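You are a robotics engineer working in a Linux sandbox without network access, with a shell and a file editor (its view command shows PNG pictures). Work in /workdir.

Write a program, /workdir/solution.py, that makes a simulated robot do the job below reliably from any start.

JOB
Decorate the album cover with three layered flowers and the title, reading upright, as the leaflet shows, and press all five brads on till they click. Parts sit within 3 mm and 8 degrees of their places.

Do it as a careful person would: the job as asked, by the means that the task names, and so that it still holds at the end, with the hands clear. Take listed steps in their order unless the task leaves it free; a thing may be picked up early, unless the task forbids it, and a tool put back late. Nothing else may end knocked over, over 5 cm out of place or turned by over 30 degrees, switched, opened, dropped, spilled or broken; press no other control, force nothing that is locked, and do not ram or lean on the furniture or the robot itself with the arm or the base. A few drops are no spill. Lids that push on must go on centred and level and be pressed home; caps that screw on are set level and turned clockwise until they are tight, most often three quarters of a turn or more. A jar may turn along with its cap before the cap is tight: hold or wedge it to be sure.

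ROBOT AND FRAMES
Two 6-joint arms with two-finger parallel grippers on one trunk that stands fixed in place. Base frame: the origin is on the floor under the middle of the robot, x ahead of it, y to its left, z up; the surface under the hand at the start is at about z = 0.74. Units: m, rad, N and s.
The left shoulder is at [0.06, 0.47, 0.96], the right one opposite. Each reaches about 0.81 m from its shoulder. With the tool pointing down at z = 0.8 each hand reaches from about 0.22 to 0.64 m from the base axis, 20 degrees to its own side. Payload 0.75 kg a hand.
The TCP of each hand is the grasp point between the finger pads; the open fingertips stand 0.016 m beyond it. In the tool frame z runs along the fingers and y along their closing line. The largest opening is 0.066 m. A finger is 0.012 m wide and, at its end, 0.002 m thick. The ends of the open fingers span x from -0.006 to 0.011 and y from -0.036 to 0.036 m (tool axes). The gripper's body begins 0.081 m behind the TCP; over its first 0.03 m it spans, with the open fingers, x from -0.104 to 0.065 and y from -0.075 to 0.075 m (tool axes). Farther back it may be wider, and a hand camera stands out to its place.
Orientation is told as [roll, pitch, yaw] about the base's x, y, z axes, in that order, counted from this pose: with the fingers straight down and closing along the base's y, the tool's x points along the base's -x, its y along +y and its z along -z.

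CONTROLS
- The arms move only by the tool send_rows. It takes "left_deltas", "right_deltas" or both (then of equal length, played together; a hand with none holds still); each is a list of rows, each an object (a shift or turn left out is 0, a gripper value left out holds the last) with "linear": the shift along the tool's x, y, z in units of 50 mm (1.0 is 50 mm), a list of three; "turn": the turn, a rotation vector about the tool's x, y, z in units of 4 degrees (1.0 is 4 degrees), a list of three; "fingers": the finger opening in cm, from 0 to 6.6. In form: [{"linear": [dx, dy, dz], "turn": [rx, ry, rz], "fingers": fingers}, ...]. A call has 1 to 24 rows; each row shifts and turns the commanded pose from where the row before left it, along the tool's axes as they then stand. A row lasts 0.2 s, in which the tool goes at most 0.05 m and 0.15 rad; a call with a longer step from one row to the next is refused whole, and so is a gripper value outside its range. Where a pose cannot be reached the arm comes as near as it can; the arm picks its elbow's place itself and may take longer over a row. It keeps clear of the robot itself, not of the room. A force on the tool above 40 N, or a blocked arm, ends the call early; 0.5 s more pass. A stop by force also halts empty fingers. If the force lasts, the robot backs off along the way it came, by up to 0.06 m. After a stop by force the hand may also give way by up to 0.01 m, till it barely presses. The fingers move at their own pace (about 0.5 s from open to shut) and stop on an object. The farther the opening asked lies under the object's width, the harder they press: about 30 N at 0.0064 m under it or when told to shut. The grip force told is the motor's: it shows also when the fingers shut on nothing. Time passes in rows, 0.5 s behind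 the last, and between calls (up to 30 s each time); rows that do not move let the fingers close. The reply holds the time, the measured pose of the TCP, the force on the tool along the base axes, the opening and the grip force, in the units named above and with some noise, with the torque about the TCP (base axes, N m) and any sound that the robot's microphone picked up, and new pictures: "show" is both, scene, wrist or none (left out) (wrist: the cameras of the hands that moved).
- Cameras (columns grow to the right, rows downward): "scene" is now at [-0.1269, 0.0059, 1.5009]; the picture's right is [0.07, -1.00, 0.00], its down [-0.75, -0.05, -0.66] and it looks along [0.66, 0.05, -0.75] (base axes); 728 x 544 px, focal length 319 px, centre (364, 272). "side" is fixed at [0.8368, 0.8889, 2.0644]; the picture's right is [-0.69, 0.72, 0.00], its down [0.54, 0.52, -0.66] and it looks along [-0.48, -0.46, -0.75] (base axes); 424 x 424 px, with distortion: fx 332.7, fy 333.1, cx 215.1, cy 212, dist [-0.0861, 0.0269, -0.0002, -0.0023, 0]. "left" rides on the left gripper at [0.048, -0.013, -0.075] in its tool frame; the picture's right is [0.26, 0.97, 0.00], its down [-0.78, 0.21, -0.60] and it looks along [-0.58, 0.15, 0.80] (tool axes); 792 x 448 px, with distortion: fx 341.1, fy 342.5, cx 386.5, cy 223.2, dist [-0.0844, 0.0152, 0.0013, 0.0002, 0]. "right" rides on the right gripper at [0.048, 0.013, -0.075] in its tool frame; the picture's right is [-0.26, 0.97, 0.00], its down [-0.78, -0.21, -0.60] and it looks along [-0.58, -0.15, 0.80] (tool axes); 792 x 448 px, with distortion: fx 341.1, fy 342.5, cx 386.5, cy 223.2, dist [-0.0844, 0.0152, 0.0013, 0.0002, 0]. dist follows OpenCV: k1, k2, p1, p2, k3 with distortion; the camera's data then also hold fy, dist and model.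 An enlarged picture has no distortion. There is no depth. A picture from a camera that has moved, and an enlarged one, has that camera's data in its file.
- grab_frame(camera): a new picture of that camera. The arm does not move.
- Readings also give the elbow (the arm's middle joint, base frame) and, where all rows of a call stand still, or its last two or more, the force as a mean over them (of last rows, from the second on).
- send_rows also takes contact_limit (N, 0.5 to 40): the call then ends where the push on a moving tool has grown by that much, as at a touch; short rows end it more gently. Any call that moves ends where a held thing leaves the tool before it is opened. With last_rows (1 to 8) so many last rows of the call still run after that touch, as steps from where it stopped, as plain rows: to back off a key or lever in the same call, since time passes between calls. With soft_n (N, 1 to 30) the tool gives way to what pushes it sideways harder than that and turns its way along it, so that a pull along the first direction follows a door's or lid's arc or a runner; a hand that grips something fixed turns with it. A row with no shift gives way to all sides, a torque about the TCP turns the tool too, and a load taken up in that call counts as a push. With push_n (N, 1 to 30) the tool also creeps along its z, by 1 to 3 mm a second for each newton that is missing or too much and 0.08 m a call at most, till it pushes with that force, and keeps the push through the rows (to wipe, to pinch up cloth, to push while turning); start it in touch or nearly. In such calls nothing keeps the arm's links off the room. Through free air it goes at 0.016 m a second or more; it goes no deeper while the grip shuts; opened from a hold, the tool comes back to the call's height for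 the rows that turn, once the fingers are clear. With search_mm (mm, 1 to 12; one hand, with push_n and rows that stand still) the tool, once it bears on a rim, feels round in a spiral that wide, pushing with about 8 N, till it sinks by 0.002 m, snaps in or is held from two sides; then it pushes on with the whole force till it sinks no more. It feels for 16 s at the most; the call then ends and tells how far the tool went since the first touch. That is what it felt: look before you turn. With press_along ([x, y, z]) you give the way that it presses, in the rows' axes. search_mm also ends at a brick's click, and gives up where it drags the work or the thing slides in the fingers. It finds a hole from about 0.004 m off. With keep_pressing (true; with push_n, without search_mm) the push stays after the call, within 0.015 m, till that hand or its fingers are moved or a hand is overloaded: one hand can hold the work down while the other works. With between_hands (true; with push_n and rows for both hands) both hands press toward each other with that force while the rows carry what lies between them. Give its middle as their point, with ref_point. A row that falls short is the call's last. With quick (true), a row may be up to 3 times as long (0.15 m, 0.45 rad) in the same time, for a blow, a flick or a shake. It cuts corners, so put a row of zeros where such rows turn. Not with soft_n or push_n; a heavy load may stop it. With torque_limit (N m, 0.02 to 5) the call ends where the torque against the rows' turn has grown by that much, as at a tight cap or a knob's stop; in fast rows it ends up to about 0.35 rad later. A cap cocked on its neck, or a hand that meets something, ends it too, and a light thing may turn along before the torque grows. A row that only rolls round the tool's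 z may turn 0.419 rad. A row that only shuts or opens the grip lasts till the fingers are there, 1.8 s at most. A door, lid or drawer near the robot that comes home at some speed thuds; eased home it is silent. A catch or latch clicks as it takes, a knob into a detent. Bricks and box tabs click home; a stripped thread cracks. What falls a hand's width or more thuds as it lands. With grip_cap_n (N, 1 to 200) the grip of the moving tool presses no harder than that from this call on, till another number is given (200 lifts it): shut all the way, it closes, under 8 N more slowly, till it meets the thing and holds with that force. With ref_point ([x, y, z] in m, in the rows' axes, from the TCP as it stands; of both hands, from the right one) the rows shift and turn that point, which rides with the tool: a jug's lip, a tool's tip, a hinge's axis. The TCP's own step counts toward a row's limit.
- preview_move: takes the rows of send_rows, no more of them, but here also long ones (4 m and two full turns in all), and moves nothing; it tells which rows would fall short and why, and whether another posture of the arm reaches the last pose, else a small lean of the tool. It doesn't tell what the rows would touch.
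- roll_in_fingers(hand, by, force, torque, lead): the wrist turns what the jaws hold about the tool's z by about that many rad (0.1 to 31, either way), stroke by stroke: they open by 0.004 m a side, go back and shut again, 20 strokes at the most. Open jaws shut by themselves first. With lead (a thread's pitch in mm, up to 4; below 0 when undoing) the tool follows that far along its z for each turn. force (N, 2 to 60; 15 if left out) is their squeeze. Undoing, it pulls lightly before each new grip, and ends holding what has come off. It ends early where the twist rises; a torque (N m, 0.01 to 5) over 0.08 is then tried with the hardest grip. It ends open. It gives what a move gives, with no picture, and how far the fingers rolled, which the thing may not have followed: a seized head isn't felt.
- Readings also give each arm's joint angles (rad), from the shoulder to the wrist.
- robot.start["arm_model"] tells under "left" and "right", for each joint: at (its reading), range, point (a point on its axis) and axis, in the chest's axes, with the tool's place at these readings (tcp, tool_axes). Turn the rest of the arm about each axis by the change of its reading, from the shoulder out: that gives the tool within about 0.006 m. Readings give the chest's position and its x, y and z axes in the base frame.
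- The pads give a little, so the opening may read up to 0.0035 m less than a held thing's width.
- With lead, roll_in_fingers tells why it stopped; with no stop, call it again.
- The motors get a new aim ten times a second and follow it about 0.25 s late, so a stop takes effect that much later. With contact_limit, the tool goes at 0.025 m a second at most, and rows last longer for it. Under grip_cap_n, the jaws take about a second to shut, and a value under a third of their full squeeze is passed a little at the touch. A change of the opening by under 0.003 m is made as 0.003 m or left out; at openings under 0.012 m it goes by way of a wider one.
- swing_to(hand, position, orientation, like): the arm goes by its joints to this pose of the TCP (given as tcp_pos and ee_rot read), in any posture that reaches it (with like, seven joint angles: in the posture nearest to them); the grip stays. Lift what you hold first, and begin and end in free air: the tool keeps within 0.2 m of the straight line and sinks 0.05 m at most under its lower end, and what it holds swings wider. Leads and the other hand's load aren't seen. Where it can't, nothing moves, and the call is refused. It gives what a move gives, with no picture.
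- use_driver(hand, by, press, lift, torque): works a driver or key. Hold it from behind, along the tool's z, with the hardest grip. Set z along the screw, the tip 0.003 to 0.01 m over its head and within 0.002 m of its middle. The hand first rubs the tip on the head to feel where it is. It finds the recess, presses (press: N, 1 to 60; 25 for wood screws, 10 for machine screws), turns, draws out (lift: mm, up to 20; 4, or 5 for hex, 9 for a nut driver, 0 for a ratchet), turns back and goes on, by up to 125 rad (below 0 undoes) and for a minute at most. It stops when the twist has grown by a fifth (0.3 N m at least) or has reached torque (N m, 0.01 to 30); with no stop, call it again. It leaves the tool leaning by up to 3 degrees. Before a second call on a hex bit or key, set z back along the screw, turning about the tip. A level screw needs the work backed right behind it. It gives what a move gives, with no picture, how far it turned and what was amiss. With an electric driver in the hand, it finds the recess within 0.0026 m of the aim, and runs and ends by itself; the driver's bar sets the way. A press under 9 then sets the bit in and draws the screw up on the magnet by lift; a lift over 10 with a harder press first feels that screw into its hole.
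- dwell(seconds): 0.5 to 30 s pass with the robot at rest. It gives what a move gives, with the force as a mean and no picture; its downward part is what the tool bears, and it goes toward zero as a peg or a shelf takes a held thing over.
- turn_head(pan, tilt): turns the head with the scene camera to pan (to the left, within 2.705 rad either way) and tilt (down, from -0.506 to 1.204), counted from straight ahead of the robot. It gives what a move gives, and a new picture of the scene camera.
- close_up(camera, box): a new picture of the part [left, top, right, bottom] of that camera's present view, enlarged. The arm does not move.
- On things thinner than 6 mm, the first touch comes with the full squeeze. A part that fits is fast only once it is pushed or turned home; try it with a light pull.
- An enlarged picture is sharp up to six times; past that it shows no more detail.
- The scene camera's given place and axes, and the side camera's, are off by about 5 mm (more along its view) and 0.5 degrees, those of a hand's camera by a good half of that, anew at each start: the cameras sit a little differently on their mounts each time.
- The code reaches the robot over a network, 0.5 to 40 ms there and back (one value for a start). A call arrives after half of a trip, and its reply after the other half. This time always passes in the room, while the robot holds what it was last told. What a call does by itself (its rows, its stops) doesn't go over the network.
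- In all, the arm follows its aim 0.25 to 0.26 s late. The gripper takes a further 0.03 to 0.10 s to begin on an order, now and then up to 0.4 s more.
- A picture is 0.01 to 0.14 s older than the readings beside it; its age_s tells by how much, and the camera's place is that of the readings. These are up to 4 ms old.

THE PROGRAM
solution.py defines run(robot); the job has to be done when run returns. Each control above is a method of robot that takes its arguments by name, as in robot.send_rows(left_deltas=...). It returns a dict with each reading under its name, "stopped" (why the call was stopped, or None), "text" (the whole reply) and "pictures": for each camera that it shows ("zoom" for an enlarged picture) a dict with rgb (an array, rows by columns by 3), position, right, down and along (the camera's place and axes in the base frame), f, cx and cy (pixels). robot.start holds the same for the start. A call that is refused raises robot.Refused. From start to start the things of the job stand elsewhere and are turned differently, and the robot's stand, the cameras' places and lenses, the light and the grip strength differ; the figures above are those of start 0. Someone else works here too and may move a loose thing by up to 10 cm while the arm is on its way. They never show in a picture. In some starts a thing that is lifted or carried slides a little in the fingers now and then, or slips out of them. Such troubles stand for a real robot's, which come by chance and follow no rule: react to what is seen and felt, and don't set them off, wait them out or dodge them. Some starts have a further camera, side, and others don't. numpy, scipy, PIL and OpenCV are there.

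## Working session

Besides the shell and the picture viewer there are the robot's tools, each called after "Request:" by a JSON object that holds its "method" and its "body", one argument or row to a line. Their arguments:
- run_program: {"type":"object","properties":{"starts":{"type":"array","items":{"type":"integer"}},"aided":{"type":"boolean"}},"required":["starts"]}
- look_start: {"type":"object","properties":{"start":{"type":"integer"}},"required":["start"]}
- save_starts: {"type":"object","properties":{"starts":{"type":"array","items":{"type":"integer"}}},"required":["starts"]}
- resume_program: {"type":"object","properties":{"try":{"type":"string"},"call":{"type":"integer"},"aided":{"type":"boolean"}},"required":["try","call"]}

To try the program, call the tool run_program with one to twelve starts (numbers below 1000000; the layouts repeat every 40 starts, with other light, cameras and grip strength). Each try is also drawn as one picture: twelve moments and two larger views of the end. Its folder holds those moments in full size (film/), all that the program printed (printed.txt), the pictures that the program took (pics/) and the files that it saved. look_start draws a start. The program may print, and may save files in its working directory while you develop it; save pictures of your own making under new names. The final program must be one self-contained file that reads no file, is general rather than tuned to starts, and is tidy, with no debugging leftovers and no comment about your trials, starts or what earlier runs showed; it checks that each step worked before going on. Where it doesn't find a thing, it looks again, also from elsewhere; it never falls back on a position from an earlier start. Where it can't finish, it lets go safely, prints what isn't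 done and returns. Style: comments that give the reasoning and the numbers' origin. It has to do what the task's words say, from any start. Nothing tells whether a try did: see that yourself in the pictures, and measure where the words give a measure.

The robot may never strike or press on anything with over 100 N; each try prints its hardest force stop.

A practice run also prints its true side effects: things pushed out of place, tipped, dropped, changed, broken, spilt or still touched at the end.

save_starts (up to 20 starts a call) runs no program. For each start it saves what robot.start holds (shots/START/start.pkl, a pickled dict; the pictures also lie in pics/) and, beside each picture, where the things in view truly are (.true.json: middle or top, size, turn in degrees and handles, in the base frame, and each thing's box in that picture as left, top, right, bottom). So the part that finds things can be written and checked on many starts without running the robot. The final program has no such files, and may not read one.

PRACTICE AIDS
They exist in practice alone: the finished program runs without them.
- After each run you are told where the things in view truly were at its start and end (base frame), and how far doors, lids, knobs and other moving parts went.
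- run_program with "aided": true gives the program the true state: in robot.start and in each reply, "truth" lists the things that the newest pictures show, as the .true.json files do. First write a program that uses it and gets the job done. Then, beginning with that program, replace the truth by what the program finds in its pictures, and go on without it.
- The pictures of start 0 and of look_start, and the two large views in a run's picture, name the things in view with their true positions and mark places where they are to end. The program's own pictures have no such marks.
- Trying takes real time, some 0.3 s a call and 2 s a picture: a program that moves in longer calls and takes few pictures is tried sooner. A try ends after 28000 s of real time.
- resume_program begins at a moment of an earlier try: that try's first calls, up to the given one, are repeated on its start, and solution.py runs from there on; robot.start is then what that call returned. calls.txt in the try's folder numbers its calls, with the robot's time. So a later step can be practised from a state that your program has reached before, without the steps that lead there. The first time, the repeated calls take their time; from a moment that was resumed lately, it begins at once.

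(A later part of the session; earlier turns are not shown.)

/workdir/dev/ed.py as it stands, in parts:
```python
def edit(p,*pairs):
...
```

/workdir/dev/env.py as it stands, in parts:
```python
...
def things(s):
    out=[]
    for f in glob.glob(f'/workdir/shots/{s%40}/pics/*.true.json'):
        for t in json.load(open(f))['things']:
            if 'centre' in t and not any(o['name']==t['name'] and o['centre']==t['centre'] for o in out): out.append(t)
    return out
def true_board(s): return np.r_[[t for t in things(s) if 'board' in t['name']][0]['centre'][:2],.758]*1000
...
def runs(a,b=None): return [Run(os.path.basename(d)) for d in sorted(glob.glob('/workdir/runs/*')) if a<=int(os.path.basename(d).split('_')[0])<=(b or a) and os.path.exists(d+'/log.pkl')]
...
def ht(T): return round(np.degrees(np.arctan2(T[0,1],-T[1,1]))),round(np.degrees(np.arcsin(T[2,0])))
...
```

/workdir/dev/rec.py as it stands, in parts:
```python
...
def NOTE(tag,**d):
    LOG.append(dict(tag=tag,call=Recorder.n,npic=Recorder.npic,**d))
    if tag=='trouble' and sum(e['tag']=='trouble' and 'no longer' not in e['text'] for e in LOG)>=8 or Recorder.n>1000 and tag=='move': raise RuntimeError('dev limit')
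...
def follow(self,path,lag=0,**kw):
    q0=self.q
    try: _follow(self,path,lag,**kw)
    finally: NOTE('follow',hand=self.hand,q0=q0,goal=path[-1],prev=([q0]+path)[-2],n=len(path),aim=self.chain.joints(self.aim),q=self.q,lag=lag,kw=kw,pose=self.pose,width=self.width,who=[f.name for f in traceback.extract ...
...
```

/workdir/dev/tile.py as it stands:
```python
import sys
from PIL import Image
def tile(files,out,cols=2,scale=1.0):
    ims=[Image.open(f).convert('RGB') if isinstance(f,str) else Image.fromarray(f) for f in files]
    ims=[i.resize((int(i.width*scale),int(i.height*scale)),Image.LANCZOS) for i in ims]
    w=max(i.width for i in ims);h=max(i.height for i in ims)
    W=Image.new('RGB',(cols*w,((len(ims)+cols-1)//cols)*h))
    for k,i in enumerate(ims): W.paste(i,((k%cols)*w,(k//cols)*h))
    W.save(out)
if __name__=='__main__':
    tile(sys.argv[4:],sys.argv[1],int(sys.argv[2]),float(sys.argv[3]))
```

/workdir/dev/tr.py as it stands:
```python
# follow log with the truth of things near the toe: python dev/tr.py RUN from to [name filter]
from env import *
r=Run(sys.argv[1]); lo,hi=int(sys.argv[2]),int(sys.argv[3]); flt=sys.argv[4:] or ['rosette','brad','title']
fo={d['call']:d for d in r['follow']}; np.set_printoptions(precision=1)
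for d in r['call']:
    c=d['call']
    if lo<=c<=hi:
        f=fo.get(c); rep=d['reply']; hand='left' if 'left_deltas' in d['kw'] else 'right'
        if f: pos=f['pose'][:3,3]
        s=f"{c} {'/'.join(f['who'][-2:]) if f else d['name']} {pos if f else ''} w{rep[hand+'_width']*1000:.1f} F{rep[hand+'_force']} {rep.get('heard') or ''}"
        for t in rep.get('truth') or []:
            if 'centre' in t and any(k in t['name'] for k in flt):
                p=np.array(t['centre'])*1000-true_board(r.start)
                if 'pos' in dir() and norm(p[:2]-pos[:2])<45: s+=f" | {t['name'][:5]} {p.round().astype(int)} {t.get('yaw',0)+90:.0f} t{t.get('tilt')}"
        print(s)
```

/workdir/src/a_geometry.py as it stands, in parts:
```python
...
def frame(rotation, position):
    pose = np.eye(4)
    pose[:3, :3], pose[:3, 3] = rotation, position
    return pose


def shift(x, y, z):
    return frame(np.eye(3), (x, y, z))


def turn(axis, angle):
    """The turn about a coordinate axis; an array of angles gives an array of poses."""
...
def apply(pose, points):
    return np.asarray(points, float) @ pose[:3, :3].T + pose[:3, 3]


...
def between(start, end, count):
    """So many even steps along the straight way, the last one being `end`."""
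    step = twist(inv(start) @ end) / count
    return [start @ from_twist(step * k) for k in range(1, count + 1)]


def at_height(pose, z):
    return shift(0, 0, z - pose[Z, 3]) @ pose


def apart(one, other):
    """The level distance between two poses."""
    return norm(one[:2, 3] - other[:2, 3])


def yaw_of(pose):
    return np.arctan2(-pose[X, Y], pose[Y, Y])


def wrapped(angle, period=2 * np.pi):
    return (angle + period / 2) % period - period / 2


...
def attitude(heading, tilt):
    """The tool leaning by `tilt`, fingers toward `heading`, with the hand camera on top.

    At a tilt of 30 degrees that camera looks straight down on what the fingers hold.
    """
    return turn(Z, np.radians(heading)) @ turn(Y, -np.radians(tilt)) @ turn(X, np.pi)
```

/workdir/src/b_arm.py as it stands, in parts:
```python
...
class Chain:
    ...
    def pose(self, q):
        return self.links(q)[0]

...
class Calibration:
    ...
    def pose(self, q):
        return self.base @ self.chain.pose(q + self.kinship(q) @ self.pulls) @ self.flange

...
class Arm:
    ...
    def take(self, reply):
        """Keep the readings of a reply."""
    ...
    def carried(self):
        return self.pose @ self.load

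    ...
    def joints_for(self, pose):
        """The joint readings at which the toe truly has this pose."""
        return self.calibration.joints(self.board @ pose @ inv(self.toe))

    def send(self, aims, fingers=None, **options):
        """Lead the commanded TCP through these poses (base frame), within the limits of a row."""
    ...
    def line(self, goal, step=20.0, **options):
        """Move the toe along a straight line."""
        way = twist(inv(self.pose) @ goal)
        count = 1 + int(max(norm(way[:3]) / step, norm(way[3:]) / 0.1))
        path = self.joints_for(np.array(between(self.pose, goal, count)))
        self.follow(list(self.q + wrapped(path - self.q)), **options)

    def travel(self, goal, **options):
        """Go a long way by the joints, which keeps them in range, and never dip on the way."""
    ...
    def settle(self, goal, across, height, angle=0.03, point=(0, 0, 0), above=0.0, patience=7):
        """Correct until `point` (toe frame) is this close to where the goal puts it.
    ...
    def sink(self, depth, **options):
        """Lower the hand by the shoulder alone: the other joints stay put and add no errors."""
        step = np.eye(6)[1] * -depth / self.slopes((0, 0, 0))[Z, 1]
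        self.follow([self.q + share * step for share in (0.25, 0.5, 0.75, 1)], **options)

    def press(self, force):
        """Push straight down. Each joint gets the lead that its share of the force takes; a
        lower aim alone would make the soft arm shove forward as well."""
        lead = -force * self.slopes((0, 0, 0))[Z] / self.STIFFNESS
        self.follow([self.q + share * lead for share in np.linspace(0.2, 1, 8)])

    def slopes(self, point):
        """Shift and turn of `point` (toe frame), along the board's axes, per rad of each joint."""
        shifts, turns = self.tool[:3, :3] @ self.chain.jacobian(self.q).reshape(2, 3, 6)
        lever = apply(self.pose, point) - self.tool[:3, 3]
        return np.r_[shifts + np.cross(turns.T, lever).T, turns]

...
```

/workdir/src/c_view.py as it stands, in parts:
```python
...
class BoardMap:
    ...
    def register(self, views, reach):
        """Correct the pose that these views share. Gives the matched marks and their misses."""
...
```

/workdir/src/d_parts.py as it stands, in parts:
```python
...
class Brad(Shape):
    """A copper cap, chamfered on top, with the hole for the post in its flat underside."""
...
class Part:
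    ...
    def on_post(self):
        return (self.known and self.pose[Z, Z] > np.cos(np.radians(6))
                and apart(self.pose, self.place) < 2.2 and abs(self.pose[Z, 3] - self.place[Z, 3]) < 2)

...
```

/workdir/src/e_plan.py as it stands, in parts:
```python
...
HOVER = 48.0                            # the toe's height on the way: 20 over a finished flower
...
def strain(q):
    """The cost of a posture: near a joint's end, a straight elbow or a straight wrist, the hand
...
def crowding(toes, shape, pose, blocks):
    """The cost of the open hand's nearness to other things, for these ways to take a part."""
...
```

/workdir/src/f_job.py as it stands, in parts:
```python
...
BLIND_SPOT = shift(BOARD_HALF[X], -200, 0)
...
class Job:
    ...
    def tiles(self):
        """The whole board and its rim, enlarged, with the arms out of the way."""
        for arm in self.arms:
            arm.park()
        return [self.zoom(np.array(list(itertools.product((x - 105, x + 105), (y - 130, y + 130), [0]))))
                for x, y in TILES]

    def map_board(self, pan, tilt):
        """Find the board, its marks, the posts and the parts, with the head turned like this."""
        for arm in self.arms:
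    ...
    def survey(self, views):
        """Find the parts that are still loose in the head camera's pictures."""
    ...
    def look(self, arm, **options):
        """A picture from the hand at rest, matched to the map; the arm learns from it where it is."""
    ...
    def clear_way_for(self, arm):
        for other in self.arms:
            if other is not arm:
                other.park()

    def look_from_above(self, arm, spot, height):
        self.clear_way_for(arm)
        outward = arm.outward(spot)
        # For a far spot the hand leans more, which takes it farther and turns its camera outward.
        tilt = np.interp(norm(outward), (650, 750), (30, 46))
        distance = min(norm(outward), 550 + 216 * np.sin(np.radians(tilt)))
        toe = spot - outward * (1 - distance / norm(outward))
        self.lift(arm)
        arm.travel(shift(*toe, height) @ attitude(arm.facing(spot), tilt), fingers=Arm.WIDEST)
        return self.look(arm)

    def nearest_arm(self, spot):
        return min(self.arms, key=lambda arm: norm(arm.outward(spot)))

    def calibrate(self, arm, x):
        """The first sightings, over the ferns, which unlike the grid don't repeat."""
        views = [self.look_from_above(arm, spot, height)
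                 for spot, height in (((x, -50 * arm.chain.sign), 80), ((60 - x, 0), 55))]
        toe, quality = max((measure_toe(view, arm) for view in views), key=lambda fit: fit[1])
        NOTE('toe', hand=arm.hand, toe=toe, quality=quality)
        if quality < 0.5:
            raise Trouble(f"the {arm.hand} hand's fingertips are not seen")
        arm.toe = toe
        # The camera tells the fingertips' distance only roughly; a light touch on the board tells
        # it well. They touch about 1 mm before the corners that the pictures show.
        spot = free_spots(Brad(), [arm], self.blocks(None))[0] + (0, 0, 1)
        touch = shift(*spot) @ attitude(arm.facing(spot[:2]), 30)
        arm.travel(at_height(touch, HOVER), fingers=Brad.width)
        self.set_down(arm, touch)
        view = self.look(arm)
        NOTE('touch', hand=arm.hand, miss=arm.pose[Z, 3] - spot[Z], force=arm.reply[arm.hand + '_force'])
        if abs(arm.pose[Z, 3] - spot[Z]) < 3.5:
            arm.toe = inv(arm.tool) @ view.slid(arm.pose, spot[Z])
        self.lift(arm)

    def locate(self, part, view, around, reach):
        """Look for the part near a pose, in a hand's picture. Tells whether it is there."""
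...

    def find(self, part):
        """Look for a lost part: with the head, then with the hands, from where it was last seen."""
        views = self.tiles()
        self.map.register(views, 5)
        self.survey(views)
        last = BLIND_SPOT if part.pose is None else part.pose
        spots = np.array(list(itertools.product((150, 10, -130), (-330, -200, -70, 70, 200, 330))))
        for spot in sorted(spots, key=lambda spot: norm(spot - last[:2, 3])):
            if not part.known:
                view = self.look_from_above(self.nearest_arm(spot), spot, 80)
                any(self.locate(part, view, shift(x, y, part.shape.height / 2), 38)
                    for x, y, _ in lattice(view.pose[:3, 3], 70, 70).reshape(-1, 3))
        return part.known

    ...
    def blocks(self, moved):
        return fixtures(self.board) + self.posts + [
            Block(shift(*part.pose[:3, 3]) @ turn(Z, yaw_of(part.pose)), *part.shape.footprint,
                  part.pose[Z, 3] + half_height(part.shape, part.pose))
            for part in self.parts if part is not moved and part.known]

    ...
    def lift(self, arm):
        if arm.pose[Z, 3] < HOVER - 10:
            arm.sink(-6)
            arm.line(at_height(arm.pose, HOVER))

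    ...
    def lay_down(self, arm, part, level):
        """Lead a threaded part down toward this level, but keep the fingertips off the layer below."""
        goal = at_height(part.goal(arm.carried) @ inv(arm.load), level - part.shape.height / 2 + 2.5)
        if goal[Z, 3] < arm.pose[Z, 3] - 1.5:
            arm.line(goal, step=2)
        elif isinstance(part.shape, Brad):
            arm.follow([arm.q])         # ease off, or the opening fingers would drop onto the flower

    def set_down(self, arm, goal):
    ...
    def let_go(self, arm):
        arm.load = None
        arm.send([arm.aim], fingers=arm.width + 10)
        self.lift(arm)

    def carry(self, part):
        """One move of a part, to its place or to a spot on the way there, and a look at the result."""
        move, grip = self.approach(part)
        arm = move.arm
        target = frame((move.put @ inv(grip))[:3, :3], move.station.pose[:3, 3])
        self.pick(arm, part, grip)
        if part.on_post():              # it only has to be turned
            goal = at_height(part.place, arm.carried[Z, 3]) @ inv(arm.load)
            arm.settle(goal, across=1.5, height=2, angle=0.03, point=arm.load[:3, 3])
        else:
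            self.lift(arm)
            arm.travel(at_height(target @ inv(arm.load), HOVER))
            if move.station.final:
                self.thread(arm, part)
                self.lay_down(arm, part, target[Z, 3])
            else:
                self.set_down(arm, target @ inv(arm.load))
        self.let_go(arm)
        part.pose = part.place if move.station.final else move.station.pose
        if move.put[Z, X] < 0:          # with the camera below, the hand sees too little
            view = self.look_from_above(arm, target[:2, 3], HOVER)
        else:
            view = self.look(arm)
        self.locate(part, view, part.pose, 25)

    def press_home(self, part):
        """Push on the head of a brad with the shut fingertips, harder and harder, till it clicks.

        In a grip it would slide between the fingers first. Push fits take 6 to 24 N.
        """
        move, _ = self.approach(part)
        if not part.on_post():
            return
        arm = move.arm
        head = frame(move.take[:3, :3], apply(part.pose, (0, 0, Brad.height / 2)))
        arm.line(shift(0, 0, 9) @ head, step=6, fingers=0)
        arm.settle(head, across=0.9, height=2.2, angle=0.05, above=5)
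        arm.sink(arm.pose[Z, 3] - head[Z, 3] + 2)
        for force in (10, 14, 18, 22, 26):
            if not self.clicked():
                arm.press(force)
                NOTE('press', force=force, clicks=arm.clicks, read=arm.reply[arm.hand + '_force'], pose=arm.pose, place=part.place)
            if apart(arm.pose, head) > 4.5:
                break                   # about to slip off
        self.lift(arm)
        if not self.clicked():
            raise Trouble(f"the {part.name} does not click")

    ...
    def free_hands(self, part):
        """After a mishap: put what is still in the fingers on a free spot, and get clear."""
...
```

```bash
cd /workdir; python dev/tl.py 017_start61 | grep -v " look \| brad q\|missing" | cut -c1-250 | awk '/MOVE brad 5/{p=1} p' | head -24; python dev/tl.py 017_start61 | grep "found" | awk '{print}' | sed -n 14,18p | cut -c1-200
```

```text
553 MOVE brad 5 35.7 right [183.1 -71.  -15.1] (10, 32) [-121.5   69.1    2.2] (30, 33)
556 brad  q [0.8 0.7 0.5 0. ] at [180. -71. -13.] index 133
556 brad  q [0.2 0.2 0.4 1. ] at [171. -75. -13.] index 133
556 brad  q [0.2 0.2 0.3 0. ] at [148. -80.   5.] index 133
556 brad  q [0. 0. 0. 0.] at [ 196. -105.  -13.] index 133
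556 found  pic 133 pose[180.2 -71.2 -13.   -0. ] quality 0.84 lean 0.00 free z-15.9 q0.87 TRUE[180. -72. -13.] 151.0 t0
573 gripped  pic 134 pose[180.1 -72.1 -13.   -0. ] quality 0.85 free z-12.6 q0.85 before[ 184.3  -70.9  -12.5 -170.2] toe[ 184.9  -71.9  -12.6 -170.2] take[ 182.7  -70.8  -15.1 -170. ] width 11.60 TRUE[180. -73. -13.] 153.0 t0
574   TEXT stopped in row 3 (right hand): the held thing left the tool; the commanded pose is now the measured one
574 trouble  text the right arm did not get through (stopped in row 3 (right hand): the held thing left the tool; the commanded pose is now the measured one)
585 SURVEY [('large yellow rosette', [90.2, 45.1, 5.5, -0.0]), ('large red rosette', [95.2, -55.0, 5.5, -0.0]), ('large white rosette', [-14.9, 58.1, 5.5, -0.0]), ('medium orange rosette', [90.2, 45.1, 10.5, -0.0]), ('medium pink rosette', [95.2, -55
588 brad  q [0.4 0.5 0.6 0. ] at [ 89. -52.   8.] index 141
588 brad  q [0. 0. 0. 0.] at [ 120. -106.    5.] index 141
588 brad  q [0.  0.  0.2 1. ] at [ 95. -64.   8.] index 141
588 brad  q [0.4 0.5 0.5 0. ] at [ 90. -51.   8.] index 141
588 brad  q [0. 0. 0. 0.] at [ 173. -166.  -13.] index 141
588 brad  q [0. 0. 0. 0.] at [ 173. -175.  -13.] index 141
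588 brad  q [0. 0. 0. 0.] at [ 176. -151.  -13.] index 141
588 brad  q [0. 0. 0. 0.] at [ 173. -185.  -13.] index 141
588 brad  q [0.7 0.7 0.5 0. ] at [172. -70. -13.] index 141
588 brad  q [0. 0. 0. 1.] at [117. -59.   8.] index 141
588 brad  q [0. 0. 0. 0.] at [ 120. -105.    5.] index 141
588 brad  q [0. 0. 0. 0.] at [114. -96.   8.] index 141
588 found  pic 141 pose[172.3 -69.6 -13.   -0. ] quality 0.70 lean 0.00 free z-12.2 q0.70 TRUE[172. -70. -13.] 165.0 t0
588 trouble  text no hand gets at the brad 5
203 found  pic 48 pose[ 94.9 -54.8  10.5  -0.9] quality 0.79 lean 0.00 free z10.5 q0.79 TRUE[ 94. -55.  10.] -1.0 t0
207 found  pic 49 pose[-99.9 175.3  14.5  -0.2] quality 0.90 lean 0.00 free z13.8 q0.90 TRUE[-100.  175.   14.] 0.0 t0
228 found  pic 54 pose[-15.1  57.9  10.5   0.7] quality 0.73 lean 0.00 free z9.4 q0.74 TRUE[-15.  57.  10.] 0.0 t0
234 found  pic 55 pose[  80.1 -250.    14.5   -0.9] quality 0.93 lean 0.00 free z14.6 q0.93 TRUE[  80. -250.   14.] 0.0 t0
254 found  pic 60 pose[90.7 45.  15.5 -0.3] quality 0.88 lean 0.00 free z15.8 q0.88 TRUE[91. 45. 14.] -1.0 t0
```

```bash
cd /workdir; python dev/tl.py 017_start68 | grep -v " look \| brad q\|missing" | grep -B3 -A3 "trouble" | cut -c1-200 | sed 's/SURVEY.*/SURVEY/' | grep -v TEXT
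```

```text
178 found  pic 43 pose[-121.3  -99.2    2.5  -88.7] quality 0.88 lean 0.00 free z2.0 q0.87 TRUE[-121.  -99.    2.] -90.0 t0
182 gripped  pic 44 pose[-121.1  -98.3    2.7  -88.6] quality 0.92 free z2.9 q0.93 before[-123.1  -97.1    0.8  145.5] toe[-123.6  -96.7    1.   145.3] take[-123.6  -97.6    1.2  145.3] width 37.00 TR
186 trouble  text the right arm did not get through (stopped in row 24 (right hand): the held thing left the tool; the commanded pose is now the measured one)
195 SURVEY
195 MOVE medium pink rosette 6.2 right [ 38.1 -48.9   4.2] (67, 36) [ 92.7 -55.9   9.2] (18, 36)
198 found  pic 51 pose[ 39.5 -46.5   5.5  49.8] quality 0.92 lean 0.00 free z5.5 q0.92 TRUE[ 39. -46.   5.] 49.0 t0
202 gripped  pic 52 pose[ 38.6 -45.4   7.   49.8] quality 0.91 free z5.9 q0.94 before[  37.6  -49.     4.  -113. ] toe[  37.8  -47.1    5.5 -112.5] take[  38.4  -49.     4.2 -112.2] width 36.80 TRUE[ 
206 trouble  text the right arm did not get through (stopped in row 21 (right hand): the held thing left the tool; the commanded pose is now the measured one)
226 SURVEY
226 MOVE medium pink rosette 13.3 left [ 78.8 -31.6   5.6] (-78, 37) [-122.2  -98.4    1.2] (-36, 27)
229 found  pic 59 pose[ 78.  -34.    5.5  45.8] quality 0.71 lean 0.00 free z6.4 q0.74 TRUE[ 78. -34.   8.] 253.0 t13
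--
569 MOVE brad 4 3.5 right [ 139.3 -273.4    2.2] (10, 27) [-11.4  -9.2   9.2] (40, 27)
573 brad  q [0.2 0.6 0.5 0. ] at [ 174. -233.  -13.] index 129
573 brad  q [0.3 0.3 0.4 0. ] at [ 142. -273.    5.] index 129
573 trouble  text the brad 4 is no longer where it was seen
581 SURVEY
581 MOVE brad 4 3.5 right [ 136.8 -211.6    2.2] (10, 27) [-11.6  -8.9   9.2] (30, 27)
583 brad  q [0.8 0.8 0.4 0. ] at [ 139. -211.    5.] index 136
--
630 found  pic 150 pose[ 172.8 -229.9  -13.    -0. ] quality 0.90 lean 0.00 free z-10.2 q0.93 TRUE[ 173. -230.  -13.] 134.0 t0
643 gripped  pic 151 pose[ 171.8 -229.6  -12.3   -0. ] quality 0.56 free z-13.7 q0.57 before[ 177.6 -229.6  -13.2 -179.8] toe[ 178.1 -229.8  -12.5  179.6] take[ 176.  -229.9  -15.1  180. ] width 9.60 
644 trouble  text the right arm did not get through (stopped in row 1 (right hand): the held thing left the tool; the commanded pose is now the measured one)
655 SURVEY
658 brad  q [0.  0.  0.3 1. ] at [  79. -251.    5.] index 158
658 brad  q [0.1 0.1 0.2 0. ] at [ 120. -108.    5.] index 158
--
661 brad  q [0.6 0.6 0.4 0. ] at [ 172. -230.  -13.] index 159
661 found  pic 159 pose[ 171.9 -230.3  -13.    -0. ] quality 0.82 lean 0.00 free z-8.4 q0.86 TRUE[ 172. -230.  -13.] 130.0 t0
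672 gripped  pic 160 pose[ 171.9 -230.3  -10.    -0. ] quality 0.00 free z-10.0 q0.00 before[ 176.2 -229.8  -13.5 -170.3] toe[ 180.3 -230.8  -10.5 -170.1] take[ 175.1 -229.7  -15.1 -170. ] width 0.00 
672 trouble  text the fingers have missed the brad 5
683 SURVEY
686 brad  q [0.  0.  0.2 1. ] at [  79. -251.    5.] index 167
686 brad  q [0.1 0.1 0.2 0. ] at [ 120. -109.    5.] index 167
--
689 brad  q [0.1 0.1 0.2 0. ] at [ 189. -229.  -13.] index 168
689 found  pic 168 pose[ 171.9 -230.4  -13.    -0. ] quality 0.90 lean 0.00 free z-8.9 q0.90 TRUE[ 171. -231.  -13.] 146.0 t0
703 gripped  pic 169 pose[ 171.9 -230.4  -11.1   -0. ] quality 0.00 free z-11.1 q0.00 before[ 176.4 -229.4  -13.2 -170. ] toe[ 180.3 -229.9  -11.3 -170.2] take[ 175.2 -229.8  -15.1 -170. ] width 0.00 
703 trouble  text the fingers have missed the brad 5
714 SURVEY
717 brad  q [0.  0.  0.3 1. ] at [  79. -251.    5.] index 176
717 brad  q [0. 0. 0. 1.] at [  89. -246.    5.] index 176
```

```bash
cd /workdir; python dev/tl.py 017_start70 | grep -v " look \| brad q\|missing" | sed 's/SURVEY.*/SURVEY/' | cut -c1-210 | awk '/MOVE brad 2/{p=1} /MOVE brad 3/{p=0} p' | grep -v "brad  q"; echo;  python dev/tl.py 017_start13 | grep -v " look \|brad  q\|missing" | sed 's/SURVEY.*/SURVEY/' | cut -c1-210 | awk '/MOVE brad 5/{p=1} /inspected/{p=0} p' | tail -n +6
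```

```text
368 MOVE brad 2 3.3 right [ 113.5 -137.3    2.2] (40, 24) [ 94.  -56.5  20.2] (50, 24)
370 found  pic 89 pose[ 115.5 -135.5    5.    -0. ] quality 0.85 lean 0.00 free z7.0 q0.87 TRUE[ 115. -136.    5.] -48.0 t0
374 gripped  pic 90 pose[ 115.1 -135.6    5.    -0. ] quality 0.89 free z3.7 q0.87 before[ 113.9 -137.2    2.9 -140. ] toe[ 113.7 -137.2    2.2 -140.1] take[ 113.9 -136.8    2.2 -140. ] width 13.10 TRUE[ 115. -
378 held  pic 91 pose[ 95.8 -55.3  51.5  10.5] quality 0.69 free z58.5 q0.88 change [0.5 0.  0.  0. ] width 13.10 off[ 0.5 -0.4 28.5] TRUE[ 95. -56.  52.] -38.0 t0
380 held  pic 92 pose[ 93.5 -56.3  34.3  10.9] quality 0.63 free z36.3 q0.76 change [-0.5 -0.1 -0.   0. ] width 13.10 off[-1.8 -1.3 11.3] TRUE[ 93. -57.  34.] -37.0 t0
382 sunk  above[ 96.9 -53.9  32.8  11. ] pose[ 94.8 -55.3  24.5  11.2] tip 27.00 off[-0.5 -0.4  1.5]
383 held  pic 93 pose[ 95.2 -55.1  24.   11.2] quality 0.62 free z32.0 q0.86 change [ 0.5 -0.   0.  -0. ] width 13.10 off[-0.2 -0.2  1. ] TRUE[ 94. -56.  24.] -37.0 t1
388 found  pic 94 pose[ 95.2 -55.1  23.   -0. ] quality 0.62 lean 0.00 free z29.8 q0.78 TRUE[ 94. -55.  24.] -37.0 t0
388 MOVE brad 2 3.2 right [ 93.9 -56.6  20.2] (50, 27) [ 94.1 -56.4  20.2] (50, 27)
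390 found  pic 95 pose[ 95.2 -55.1  23.   -0. ] quality 0.67 lean 0.00 free z30.6 q0.70 TRUE[ 94. -55.  24.] -37.0 t0
394 press  force 10 clicks 0 read [5.1, 2.3, 13.2] pose[  93.4  -56.5   27.5 -130. ] off[-1.9 -1.5  4.5]
395 press  force 14 clicks 0 read [3.2, 1.5, 20.6] pose[  92.5  -57.3   26.9 -130.2] off[-2.8 -2.3  3.9]
396 press  force 18 clicks 0 read [4.8, 3.3, 26.0] pose[  91.5  -57.6   26.9 -130.5] off[-3.9 -2.6  3.9]
397 press  force 22 clicks 0 read [9.1, 4.1, 27.6] pose[  89.6  -58.7   25.9 -130.4] off[-5.7 -3.7  2.9]
399 trouble  text the brad 2 does not click
407 SURVEY
407 MOVE brad 2 5.8 right [ -99.4 -210.2    2.2] (-80, 27) [ 93.4 -54.6  20.2] (-10, 27)
409 found  pic 102 pose[ -99. -212.    5.   -0.] quality 0.96 lean 0.00 free z9.6 q0.99 TRUE[ -99. -212.    5.] 190.0 t0
413 gripped  pic 103 pose[ -98.7 -212.8    5.    -0. ] quality 0.98 free z8.9 q0.98 before[ -99.5 -210.1    2.1  100.1] toe[ -99.2 -211.2    1.4  100.1] take[ -99.3 -210.1    2.2  100. ] width 13.10 TRUE[ -99. 
417 held  pic 104 pose[ 97.4 -52.   53.1  69.7] quality 0.76 free z57.6 q0.79 change [-0.2 -0.1  0.  -0. ] width 13.10 off[ 2.1  3.  30.1] TRUE[ 97. -52.  53.] 259.0 t1
419 held  pic 105 pose[ 94.9 -54.8  33.8  69.5] quality 0.72 free z40.8 q0.87 change [ 0.  0. -0.  0.] width 13.10 off[-0.4  0.2 10.8] TRUE[ 94. -55.  34.] 259.0 t1
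431 sunk  above[ 97.4 -53.6  33.2  69.6] pose[ 99.8 -53.2  33.3  69.4] tip 27.00 off[ 4.5  1.7 10.3]
432 held  pic 106 pose[ 99.5 -53.5  33.1  69.5] quality 0.77 free z38.3 q0.82 change [-0.  0.  0.  0.] width 13.10 off[ 4.2  1.4 10.1] TRUE[ 99. -53.  34.] 259.0 t2
434 held  pic 107 pose[100.8 -51.9  37.3  69.6] quality 0.82 free z42.0 q0.86 change [ 0.2  0.3 -0.   0. ] width 13.10 off[ 5.5  3.  14.3] TRUE[101. -52.  38.] 259.0 t2
443 sunk  above[ 97.1 -54.2  32.9  70. ] pose[ 98.4 -53.7  32.7  70.1] tip 27.00 off[3.  1.3 9.7]
444 held  pic 108 pose[ 98.4 -54.1  33.1  70.1] quality 0.69 free z40.3 q0.86 change [-0.2 -0.3 -0.  -0. ] width 13.10 off[ 3.1  0.8 10.1] TRUE[ 98. -54.  34.] 259.0 t1
446 held  pic 109 pose[ 99.5 -54.   37.9  70. ] quality 0.82 free z43.0 q0.89 change [0.1 0.  0.  0. ] width 13.10 off[ 4.1  1.  14.9] TRUE[ 99. -54.  38.] 259.0 t1
449 sunk  above[ 97.1 -54.1  32.9  70.2] pose[ 98.1 -53.5  32.8  70.4] tip 27.00 off[2.8 1.4 9.8]
450 held  pic 110 pose[ 97.7 -53.5  32.9  70.5] quality 0.68 free z40.1 q0.83 change [-0. -0. -0.  0.] width 13.10 off[2.4 1.4 9.9] TRUE[ 98. -53.  34.] 260.0 t1
452 held  pic 111 pose[ 98.3 -53.4  37.5  70.3] quality 0.79 free z39.5 q0.84 change [-0.  -0.1 -0.  -0. ] width 13.10 off[ 2.9  1.6 14.5] TRUE[ 98. -53.  38.] 259.0 t1
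465 sunk  above[ 97.1 -54.7  32.4  70.8] pose[ 98.4 -53.7  32.6  70.7] tip 27.00 off[3.1 1.3 9.6]
466 held  pic 112 pose[ 98.4 -53.6  32.9  70.8] quality 0.81 free z38.3 q0.84 change [-0.  0.  0.  0.] width 13.10 off[3.1 1.3 9.9] TRUE[ 99. -53.  34.] 260.0 t2
468 held  pic 113 pose[ 99.6 -53.5  37.7  70.7] quality 0.81 free z42.8 q0.73 change [ 0.   0.1  0.  -0. ] width 13.10 off[ 4.3  1.5 14.7] TRUE[100. -53.  38.] 260.0 t2
473 sunk  above[ 97.1 -53.8  32.8  71.1] pose[ 99.1 -53.2  32.8  71.2] tip 27.00 off[3.8 1.8 9.8]
474 held  pic 114 pose[ 99.3 -53.2  32.8  71.2] quality 0.78 free z38.0 q0.81 change [-0.  -0.1 -0.   0. ] width 13.10 off[4.  1.7 9.8] TRUE[ 99. -53.  34.] 260.0 t2
475 trouble  text the brad 2 does not go onto its post
495 SURVEY
495 MOVE brad 2 3.4 right [ 94.6 -54.7  20.2] (10, 27) [ 93.4 -55.3  20.2] (10, 27)
497 found  pic 121 pose[ 95.4 -55.   23.   -0. ] quality 0.68 lean 0.00 free z29.2 q0.73 TRUE[ 96. -54.  24.] -20.0 t0
502   TEXT heard: snap
502 press  force 10 clicks 1 read [5.2, 3.7, 16.4] pose[  94.5  -54.7   27.1 -169.8] off[-0.9  0.3  4.1]

489 sunk  above[ -9.2 -80.3  21.9  29.6] pose[ -9.9 -81.4  12.3  29.3] tip 17.00 off[-0.   0.8  0.3]
490 held  pic 113 pose[ -9.8 -81.3  12.4  29.4] quality 0.98 free z17.0 q0.98 change [-0.  -0.1  0.  -0. ] width 12.80 off[0.1 0.8 0.4] TRUE[-10. -81.  14.] 190.0 t3
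495 found  pic 114 pose[-10.3 -82.1  12.   -0. ] quality 0.71 lean 0.00 free z10.3 q0.68 TRUE[-10. -81.  14.] 189.0 t0
495 MOVE brad 5 3.3 right [-11.8 -80.8   9.2] (-40, 27) [-11.4 -80.9   9.2] (-40, 27)
497 found  pic 115 pose[-10.  -81.8  12.   -0. ] quality 0.93 lean 0.00 free z16.0 q0.99 TRUE[-10. -81.  14.] 189.0 t0
503 press  force 10 clicks 0 read [-2.3, -4.4, 17.3] pose[ -7.8 -77.6  18.1 140. ] off[2.1 4.6 6.1]
505 trouble  text the brad 5 does not click
513 SURVEY
513 MOVE brad 5 3.6 right [-11.3 -82.5   9.2] (10, 27) [-11.8 -82.5   9.2] (10, 27)
515 found  pic 122 pose[-10.4 -82.1  12.   -0. ] quality 0.83 lean 0.00 free z9.2 q0.97 TRUE[-10. -82.  14.] 189.0 t0
520 press  force 10 clicks 0 read [2.2, 1.9, 14.4] pose[ -10.8  -82.2   18.  -168.8] off[-0.9 -0.1  6. ]
521   TEXT heard: snap
521 press  force 14 clicks 1 read [4.9, 5.6, 16.5] pose[ -11.3  -82.9   17.8 -168.4] off[-1.4 -0.7  5.8]
```

```bash
cd /workdir; cat > dev/pr.py <<'E'
# press statistics: python dev/pr.py a b
from env import *
rows=[]
for r in runs(*map(int,sys.argv[1:3])):
    fo={d['call']:d for d in r['follow']}; cur=None; out=[]
    for d in r.log:
        if d['tag']=='found': seen=d['pose']
        if d['tag']=='press':
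            h=np.radians(ht(d['pose'])[0]); R=np.array([[np.cos(h),np.sin(h)],[-np.sin(h),np.cos(h)]])
            off=lambda T:(R@(T-seen)[:2,3])
            if cur is None or d['call']>cur[-1][0]+1:
                p0=fo[d['call']-1]; p1=fo[d['call']-2]; cur=[]; out.append((p0['hand'][0],ht(d['pose'])[1],p0['q'][2],off(p1['pose']),(p1['pose']-d['place'])[2,3],off(p0['pose']),(p0['pose']-d['place'])[2,3],d['place'][2,3]>20,cur))
            cur.append((d['call'],d['force'],off(d['pose']),d['clicks'],(d['pose']-d['place'])[2,3]))
    for o in out:
        rows.append(o)
        if '-a' in sys.argv or len(o[-1])>2 or not o[-1][-1][3]: print(r.start,o[0],'tilt',o[1],'q2 %.2f'%o[2],'FT'[not o[7]],o[3].round(1),'%.1f'%o[4],o[5].round(1),'%.1f'%o[6],*[f"| {f} {x.round(1)} {z:.1f}{'*'*c}" for _,f,x,c,z in o[-1]])
print(len(rows),'presses; count by steps',np.bincount([len(o[-1]) for o in rows]))
for name,v in (('above',[o[3] for o in rows]),('touch',[o[5] for o in rows]),('first',[o[-1][0][2] for o in rows]),('last',[o[-1][-1][2] for o in rows])): print(name,np.mean(v,0),np.std(v,0))
E
python dev/pr.py 15 17
```

```text
11 r tilt 25 q2 1.08 T [0.5 2.4] 10.9 [0.1 2. ] 7.2 | 10 [-1.6  2.1] 6.3 | 14 [-2.   2.1] 6.0 | 18 [-2.1  2.1] 5.4 | 22 [-1.6  2. ] 4.7*
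4 l tilt 27 q2 1.36 T [ 1.5 -0.8] 9.6 [ 0.6 -1.8] 7.6 | 10 [-0.6 -2.3] 6.0 | 14 [-0.8 -2. ] 5.8 | 18 [-1.2 -2.2] 5.7 | 22 [-1.  -2.3] 5.3*
4 r tilt 31 q2 1.14 T [1.  1.8] 10.8 [0.6 1.4] 7.4 | 10 [-0.4  1.7] 6.5 | 14 [-0.6  1.6] 6.2 | 18 [-0.9  1.6] 5.8 | 22 [-1.4  1.2] 5.3*
13 r tilt 26 q2 1.11 T [-0.7  2.1] 10.2 [-0.6  4.3] 7.1 | 10 [-1.1  4.7] 6.1
43 r tilt 30 q2 1.04 F [ 1. -0.] 11.0 [-0.1 -0.3] 6.5 | 10 [-1.5 -0.7] 4.4 | 14 [-2.  -0.8] 4.6 | 18 [-2.4 -0.9] 4.6 | 22 [-2.8 -1. ] 4.6 | 26 [-3.5 -1.5] 4.5
43 r tilt 27 q2 1.12 T [-0.2  0.2] 8.8 [-0.2 -0. ] 7.3 | 10 [-0.7 -1.1] 6.5 | 14 [-0.7 -1.5] 6.5 | 18 [-0.8 -1.8] 6.5 | 22 [-0.9 -2.2] 6.2*
46 r tilt 31 q2 1.11 T [0.5 0.5] 9.7 [0.3 0.3] 7.2 | 10 [-0.4  0. ] 6.0 | 14 [-0.8 -0.3] 6.0 | 18 [-1.3 -0.3] 5.4*
47 r tilt 27 q2 1.08 T [1.6 1.4] 11.4 [1.3 1.4] 7.4 | 10 [-0.2  1.8] 6.4 | 14 [-0.3  1.5] 6.2 | 18 [-0.6  1. ] 6.1 | 22 [-0.2  1.2] 5.5*
47 r tilt 26 q2 1.19 T [0.4 0.7] 10.0 [-0.1 -0.1] 7.8 | 10 [-1.1 -0.4] 6.6 | 14 [-1.  -0.7] 6.4 | 18 [-1.  -0.7] 6.0 | 22 [-0.6 -0.3] 5.5*
54 r tilt 25 q2 1.16 T [-0.6  1.9] 9.7 [0.3 1.6] 7.9 | 10 [0.4 1.9] 6.9 | 14 [0.3 2.1] 6.3 | 18 [0.3 1.7] 6.0*
54 r tilt 27 q2 1.20 T [-2.4  1.2] 10.3 [-0.8  1.6] 7.7 | 10 [-0.2  2. ] 7.2 | 14 [-0.7  2. ] 6.3 | 18 [-0.7  1.4] 6.2*
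64 r tilt 26 q2 1.14 T [0.  1.3] 10.3 [0.1 0.9] 7.6 | 10 [-0.4  0.5] 6.3 | 14 [-0.4  0.6] 6.1 | 18 [-1.2  0.7] 5.9*
70 r tilt 27 q2 1.23 F [0.2 0.2] 8.1 [-0.5 -0.3] 6.5 | 10 [-2.2  0.5] 4.5 | 14 [-3.4  0.7] 3.9 | 18 [-4.3  1.3] 3.9 | 22 [-6.4  2. ] 2.9
70 r tilt 26 q2 1.09 T [-0.1  1.2] 10.0 [0.4 1.3] 7.3 | 10 [-0.8  1.6] 5.9 | 14 [-0.6  2. ] 5.5 | 18 [-0.1  1.6] 5.0*
70 r tilt 27 q2 1.13 T [-0.5  1.5] 9.7 [-0.6  1.4] 7.5 | 10 [-1.5  1.6] 5.8 | 14 [-1.5  1.8] 5.5 | 18 [-0.7  1.6] 5.2*
83 presses; count by steps [ 0 50 19  6  7  1]
above [0.84 0.24] [0.84 0.94]
touch [0.56 0.26] [0.76 0.96]
first [-0.3  0.3] [0.97 1.21]
last [-0.39  0.26] [1.2  1.25]
```

```bash
cd /workdir; python dev/tr.py 017_start70 391 399 brad cover; python dev/tr.py 017_start70 500 504 brad;  python dev/tl.py 017_start43 | grep "press\|heard" | cut -c1-120 | head -12
```

```text
391 press_home/line [ 95.7 -55.   37.4] w0.0 F[-6.8, -2.4, 2.4]  | coppe [ 94 -55  24] -37 t0
392 press_home/settle [ 95.2 -54.9  31.1] w0.0 F[4.9, 1.8, -0.1]  | coppe [ 94 -55  24] -37 t0
393 press_home/sink [ 95.1 -55.6  29.5] w0.0 F[0.4, 0.5, 2.5]  | coppe [ 95 -55  24] -37 t0
394 press_home/press [ 93.4 -56.5  27.5] w0.0 F[5.1, 2.3, 13.2]  | coppe [ 94 -56  23] -37 t12
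395 press_home/press [ 92.5 -57.3  26.9] w0.0 F[3.2, 1.5, 20.6]  | coppe [ 94 -56  23] -37 t13
396 press_home/press [ 91.5 -57.6  26.9] w0.0 F[4.8, 3.3, 26.0]  | coppe [ 94 -56  23] -36 t16
397 press_home/press [ 89.6 -58.7  25.9] w0.0 F[9.1, 4.1, 27.6]  | coppe [ 94 -56  23] -37 t16
398 lift/sink [ 89.9 -59.2  31.2] w0.0 F[-0.3, 0.4, -3.7]  | coppe [ 95 -55  24] -36 t0
399 lift/line [ 90.5 -59.4  48.9] w0.0 F[0.2, 0.2, -2.6]  | coppe [ 95 -55  24] -36 t0
500 press_home/settle [ 97.2 -53.5  35. ] w0.0 F[-1.6, -1.8, -0.5]  | coppe [ 96 -54  24] -20 t0
501 press_home/sink [ 95.8 -54.2  29.4] w0.0 F[-2.6, -2.4, 4.2]  | coppe [ 96 -54  23] -20 t0
502 press_home/press [ 94.5 -54.7  27.1] w0.0 F[5.2, 3.7, 16.4] snap | coppe [ 95 -55  22] -20 t4
503 lift/sink [ 95.1 -53.7  33.4] w0.0 F[3.7, 3.4, -1.7]  | coppe [ 95 -55  22] -20 t0
504 lift/line [ 96.  -53.8  48.8] w0.0 F[-0.9, -0.2, -2.0]  | coppe [ 95 -55  22] -20 t0
449   TEXT heard: snap
449 press  force 10 clicks 1 read [2.6, 2.9, 14.5] pose[  89.    44.2   27.9 -149.3] off[-1.2 -0.8  4.9]
485 press  force 10 clicks 0 read [3.2, 1.7, 14.6] pose[  93.6  -56.    27.4 -159.5] off[-1.5 -1.2  4.4]
486 press  force 14 clicks 0 read [5.7, 5.7, 17.0] pose[  93.3  -56.3   27.6 -159.2] off[-1.8 -1.4  4.6]
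487 press  force 18 clicks 0 read [8.0, 7.1, 22.1] pose[  92.9  -56.5   27.6 -158.7] off[-2.2 -1.6  4.6]
488 press  force 22 clicks 0 read [11.2, 8.8, 28.8] pose[  92.6  -56.9   27.6 -158.2] off[-2.5 -2.   4.6]
489 press  force 26 clicks 0 read [14.9, 11.4, 33.3] pose[  92.1  -57.6   27.5 -157.8] off[-2.9 -2.7  4.5]
490   TEXT heard: snap
528   TEXT heard: snap
528 press  force 10 clicks 1 read [0.8, 2.1, 14.1] pose[ -15.4   56.8   27.6 -149.3] off[-0.5 -1.3  4.6]
561 press  force 10 clicks 0 read [2.2, 2.8, 16.1] pose[-10.8  -8.4  18.5 170.4] off[-0.9 -0.4  6.5]
562 press  force 14 clicks 0 read [4.1, 5.6, 18.8] pose[-10.8  -8.8  18.5 170.9] off[-0.9 -0.8  6.5]
```

```bash
cd /workdir; cat dev/x2.py dev/build.py dev/ed.py; python - <<'E'
import sys; sys.path.insert(0,'dev')
from env import *
for s in range(40):
    b=true_board(s); e=[(np.array(t['centre'])*1000-b).round().astype(int).tolist()+[t.get('tilt')] for t in things(s) if 'brad' in t['name'] and t['centre'][2]<0.755]
    if e: print(s,b[:2],e)
E
```

```text
def work(self):
    self.map_board(0,0.9)
    for arm in reversed(self.arms): self.calibrate(arm,-10)
    if self.board[0,3]>540:
        for part,offs in zip(self.parts[:9],[(12,),(18,),(14,),(-14,),(18,),(8,),(14,),(18,),(-10,)]):
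            g=Rosette.grips
            for off in offs:
                Rosette.grips=g+off
                try:
                    part.place=shift(-15,58,5.5) if 'small' not in part.name else shift(-10,-82,15)
                    move,grip=self.approach(part); self.pick(move.arm,part,grip); self.lift(move.arm); self.measure_load(move.arm,part); self.robot.dwell(seconds=10); self.measure_load(move.arm,part); self.free_hands(part); self.locate(part,self.look(move.arm),part.pose,25)
                except Trouble as e: print(e); self.free_hands(part)
            Rosette.grips=g
        return
    brads=self.parts[10:]
    for p in brads:
        if not p.known: self.find(p)
    for part in [p for p in brads if p.known and p.pose[0,3]>166]:
        part.place=brads[1].place
        for k in range(4):
            try:
                self.free_hands(part)
                if not part.known and not self.find(part): break
                if part.pose[2,3]>0: break
                self.carry(part)
            except Trouble as e: print(e); NOTE('trouble',text=str(e)); part.known=False
Job.work=work
import glob,sys,re
src=''.join(open(f).read() for f in sorted(glob.glob('/workdir/src/*.py')))
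if __name__=='__main__':
    if len(sys.argv)==1: src=''.join(l for l in src.splitlines(True) if not re.match(r'\s*NOTE\(',l) and not l.rstrip().endswith('# dev'))
    out=src+''.join('\n\n'+open('/workdir/dev/'+f).read() for f in sys.argv[1:]); compile(out,'s','exec')
    open('/workdir/solution.py','w').write(out)
def edit(p,*pairs):
    p='/workdir/src/'+p if '/' not in p else p
    s=open(p).read()
    for old,new in pairs:
        if isinstance(old,tuple): old=s[s.index(old[0]):s.index(old[1],s.index(old[0])) if old[1] else None]
        assert s.count(old)==1,(p,old,s.count(old))
        s=s.replace(old,new)
    open(p,'w').write(s)
0 [465.  30.] [[184, -215, -13, 180]]
10 [415. -70.] [[178, -56, -13, 0]]
11 [415.  30.] [[200, -147, -11, 90]]
21 [465. -20.] [[180, -72, -13, 0], [182, -275, -13, 180]]
25 [415. -20.] [[182, -176, -13, 180]]
33 [415. -20.] [[173, -129, -13, 0]]
35 [465. -20.] [[181, -101, -13, 0]]
38 [465. -20.] [[182, -72, -13, 0]]
```

```bash
cd /workdir; cp -r src dev/src_017; python - <<'E'
import sys; sys.path.insert(0,'dev')
from ed import edit
edit('f_job.py',
("        if abs(arm.pose[Z, 3] - spot[Z]) < 3.5:\n", "        if abs(arm.pose[Z, 3] - spot[Z]) < 7:\n"),
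(('    def find(self, part):','        spots = np.array(list(itertools.product((150'),
'''    def find(self, part):
        """Look for a lost part: where it last was, then with the head, then all over with the hands."""
        last = BLIND_SPOT if part.pose is None else part.pose
        if self.locate(part, self.look_from_above(self.nearest_arm(last[:2, 3]), last[:2, 3], HOVER), last, 35):
            return True
        views = self.tiles()
        self.map.register(views, 5)
        self.survey(views)
'''),
('''        arm.load = None
        arm.send([arm.aim], fingers=arm.width + 10)
''','''        arm.load = None
        arm.follow([arm.q])             # ease off, or the hand would jump and spin the part
        arm.send([arm.aim], fingers=arm.width + 10)
'''),
('''        elif isinstance(part.shape, Brad):
            arm.follow([arm.q])         # ease off, or the opening fingers would drop onto the flower
''',''),
('''        if part.on_post():              # it only has to be turned
            goal = at_height(part.place, arm.carried[Z, 3]) @ inv(arm.load)
            arm.settle(goal, across=1.5, height=2, angle=0.03, point=arm.load[:3, 3])
''','''        if part.on_post():
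            # It only has to be turned. The hand aims low, for under a brad it would lift the cover.
            goal = shift(*arm.carried[:3, 3]) @ turn(Z, yaw_of(part.place)) @ inv(arm.load)
            arm.line(at_height(goal, move.take[Z, 3] - 2))
'''),
('''        head = frame(move.take[:3, :3], apply(part.pose, (0, 0, Brad.height / 2)))
        arm.line(shift(0, 0, 9) @ head, step=6, fingers=0)
        arm.settle(head, across=0.9, height=2.2, angle=0.05, above=5)
        arm.sink(arm.pose[Z, 3] - head[Z, 3] + 2)
''','''        # A loose brad stands 2 mm higher than a fast one.
        head = frame(move.take[:3, :3], apply(part.pose, (0, 0, Brad.height / 2 + 2)))
        arm.line(shift(0, 0, 7) @ head, step=6, fingers=0)
        arm.settle(head, across=0.8, height=2.2, angle=0.05, point=(-0.8, 0, 0), above=3.5)
        arm.sink(arm.pose[Z, 3] - head[Z, 3] + 4)
'''),
('''            if apart(arm.pose, head) > 4.5:
                break                   # about to slip off
''','''            if apart(arm.pose, head) > 3.3:
                break                   # so far off its middle, the brad only tips and jams
'''),
(('        for arm in self.arms:\n            if arm.load is not None:','                    self.lift(arm)'),
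'''        for arm in self.arms:
            if arm.load is not None:
                part.pose = arm.carried
                threaded = apart(part.pose, part.place) < 3 and part.pose[Z, 3] < part.tip + part.shape.height / 2
                arm.send([arm.aim] * 8)         # time for empty fingers to shut
                if arm.width > 2 and not threaded:
'''),
)
E
cat > dev/x3.py <<'E'

def drag(self, part):
    H,T=np.array(list(itertools.product(range(-60,61,5),range(0,46,2)))).T
    best=[]
    for arm in self.arms:
        toes=shift(*part.pose[:3,3])@shift(0,0,5)@attitude(H,T)
        fake=Brad(); fake.width=-6.5
        cost=np.maximum(strain(arm.joints_for(toes)),strain(arm.joints_for(shift(0,0,56)@toes)))+crowding(toes,fake,part.pose,self.blocks(part))+((T-28)/20)**2
        k=cost.argmin(); best.append((cost[k],arm,toes[k]))
    cost,arm,toe=min(best,key=lambda b:b[0]); NOTE('move',name='drag',cost=cost,hand=arm.hand,take=toe,put=toe)
    self.clear_way_for(arm); arm.travel(at_height(toe,HOVER),fingers=30)
    self.locate(part,self.look(arm),part.pose,35)
    head=frame(toe[:3,:3],part.pose[:3,3]+(0,0,5))
    arm.line(shift(0,0,7)@head,step=6,fingers=0)
    arm.settle(head,across=0.8,height=2.2,angle=0.05,point=(1,0,0),above=3.5)
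    arm.sink(arm.pose[Z,3]-head[Z,3]+4); arm.press(4)
    for k in range(1,5):
        goal=shift(4*k,-8*k*arm.chain.sign,0)@head
        path=arm.joints_for(np.array(between(arm.pose,goal,4)))
        arm.follow(list(arm.q+wrapped(path-arm.q)),trim=-5*arm.slopes((0,0,0))[Z]/arm.STIFFNESS)
    self.lift(arm); arm.send([arm.aim]*3,fingers=30); self.locate(part,self.look(arm),shift(10,-20*arm.chain.sign,0)@part.pose,35)

def work(self):
    self.map_board(0,0.9)
    self.arms=self.arms[1:]
    for arm in self.arms: self.calibrate(arm,-10)
    brads=self.parts[10:]
    for p in brads:
        if not p.known: self.find(p)
    for part in [p for p in brads if p.known and p.pose[0,3]>166 and p.pose[1,3]>-260]:
        part.place=brads[1].place
        if MODE=='drag': drag(self,part); continue
        Brad.squeeze=4
        for k in range(3):
            try:
                self.free_hands(part)
                if not part.known and not self.find(part): break
                if part.pose[2,3]>0: break
                self.carry(part)
            except Trouble as e: print(e); NOTE('trouble',text=str(e)); part.known=False
Job.work=work
MODE='drag'
E
python dev/build.py x3.py rec.py
```

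```text
(no output)
```

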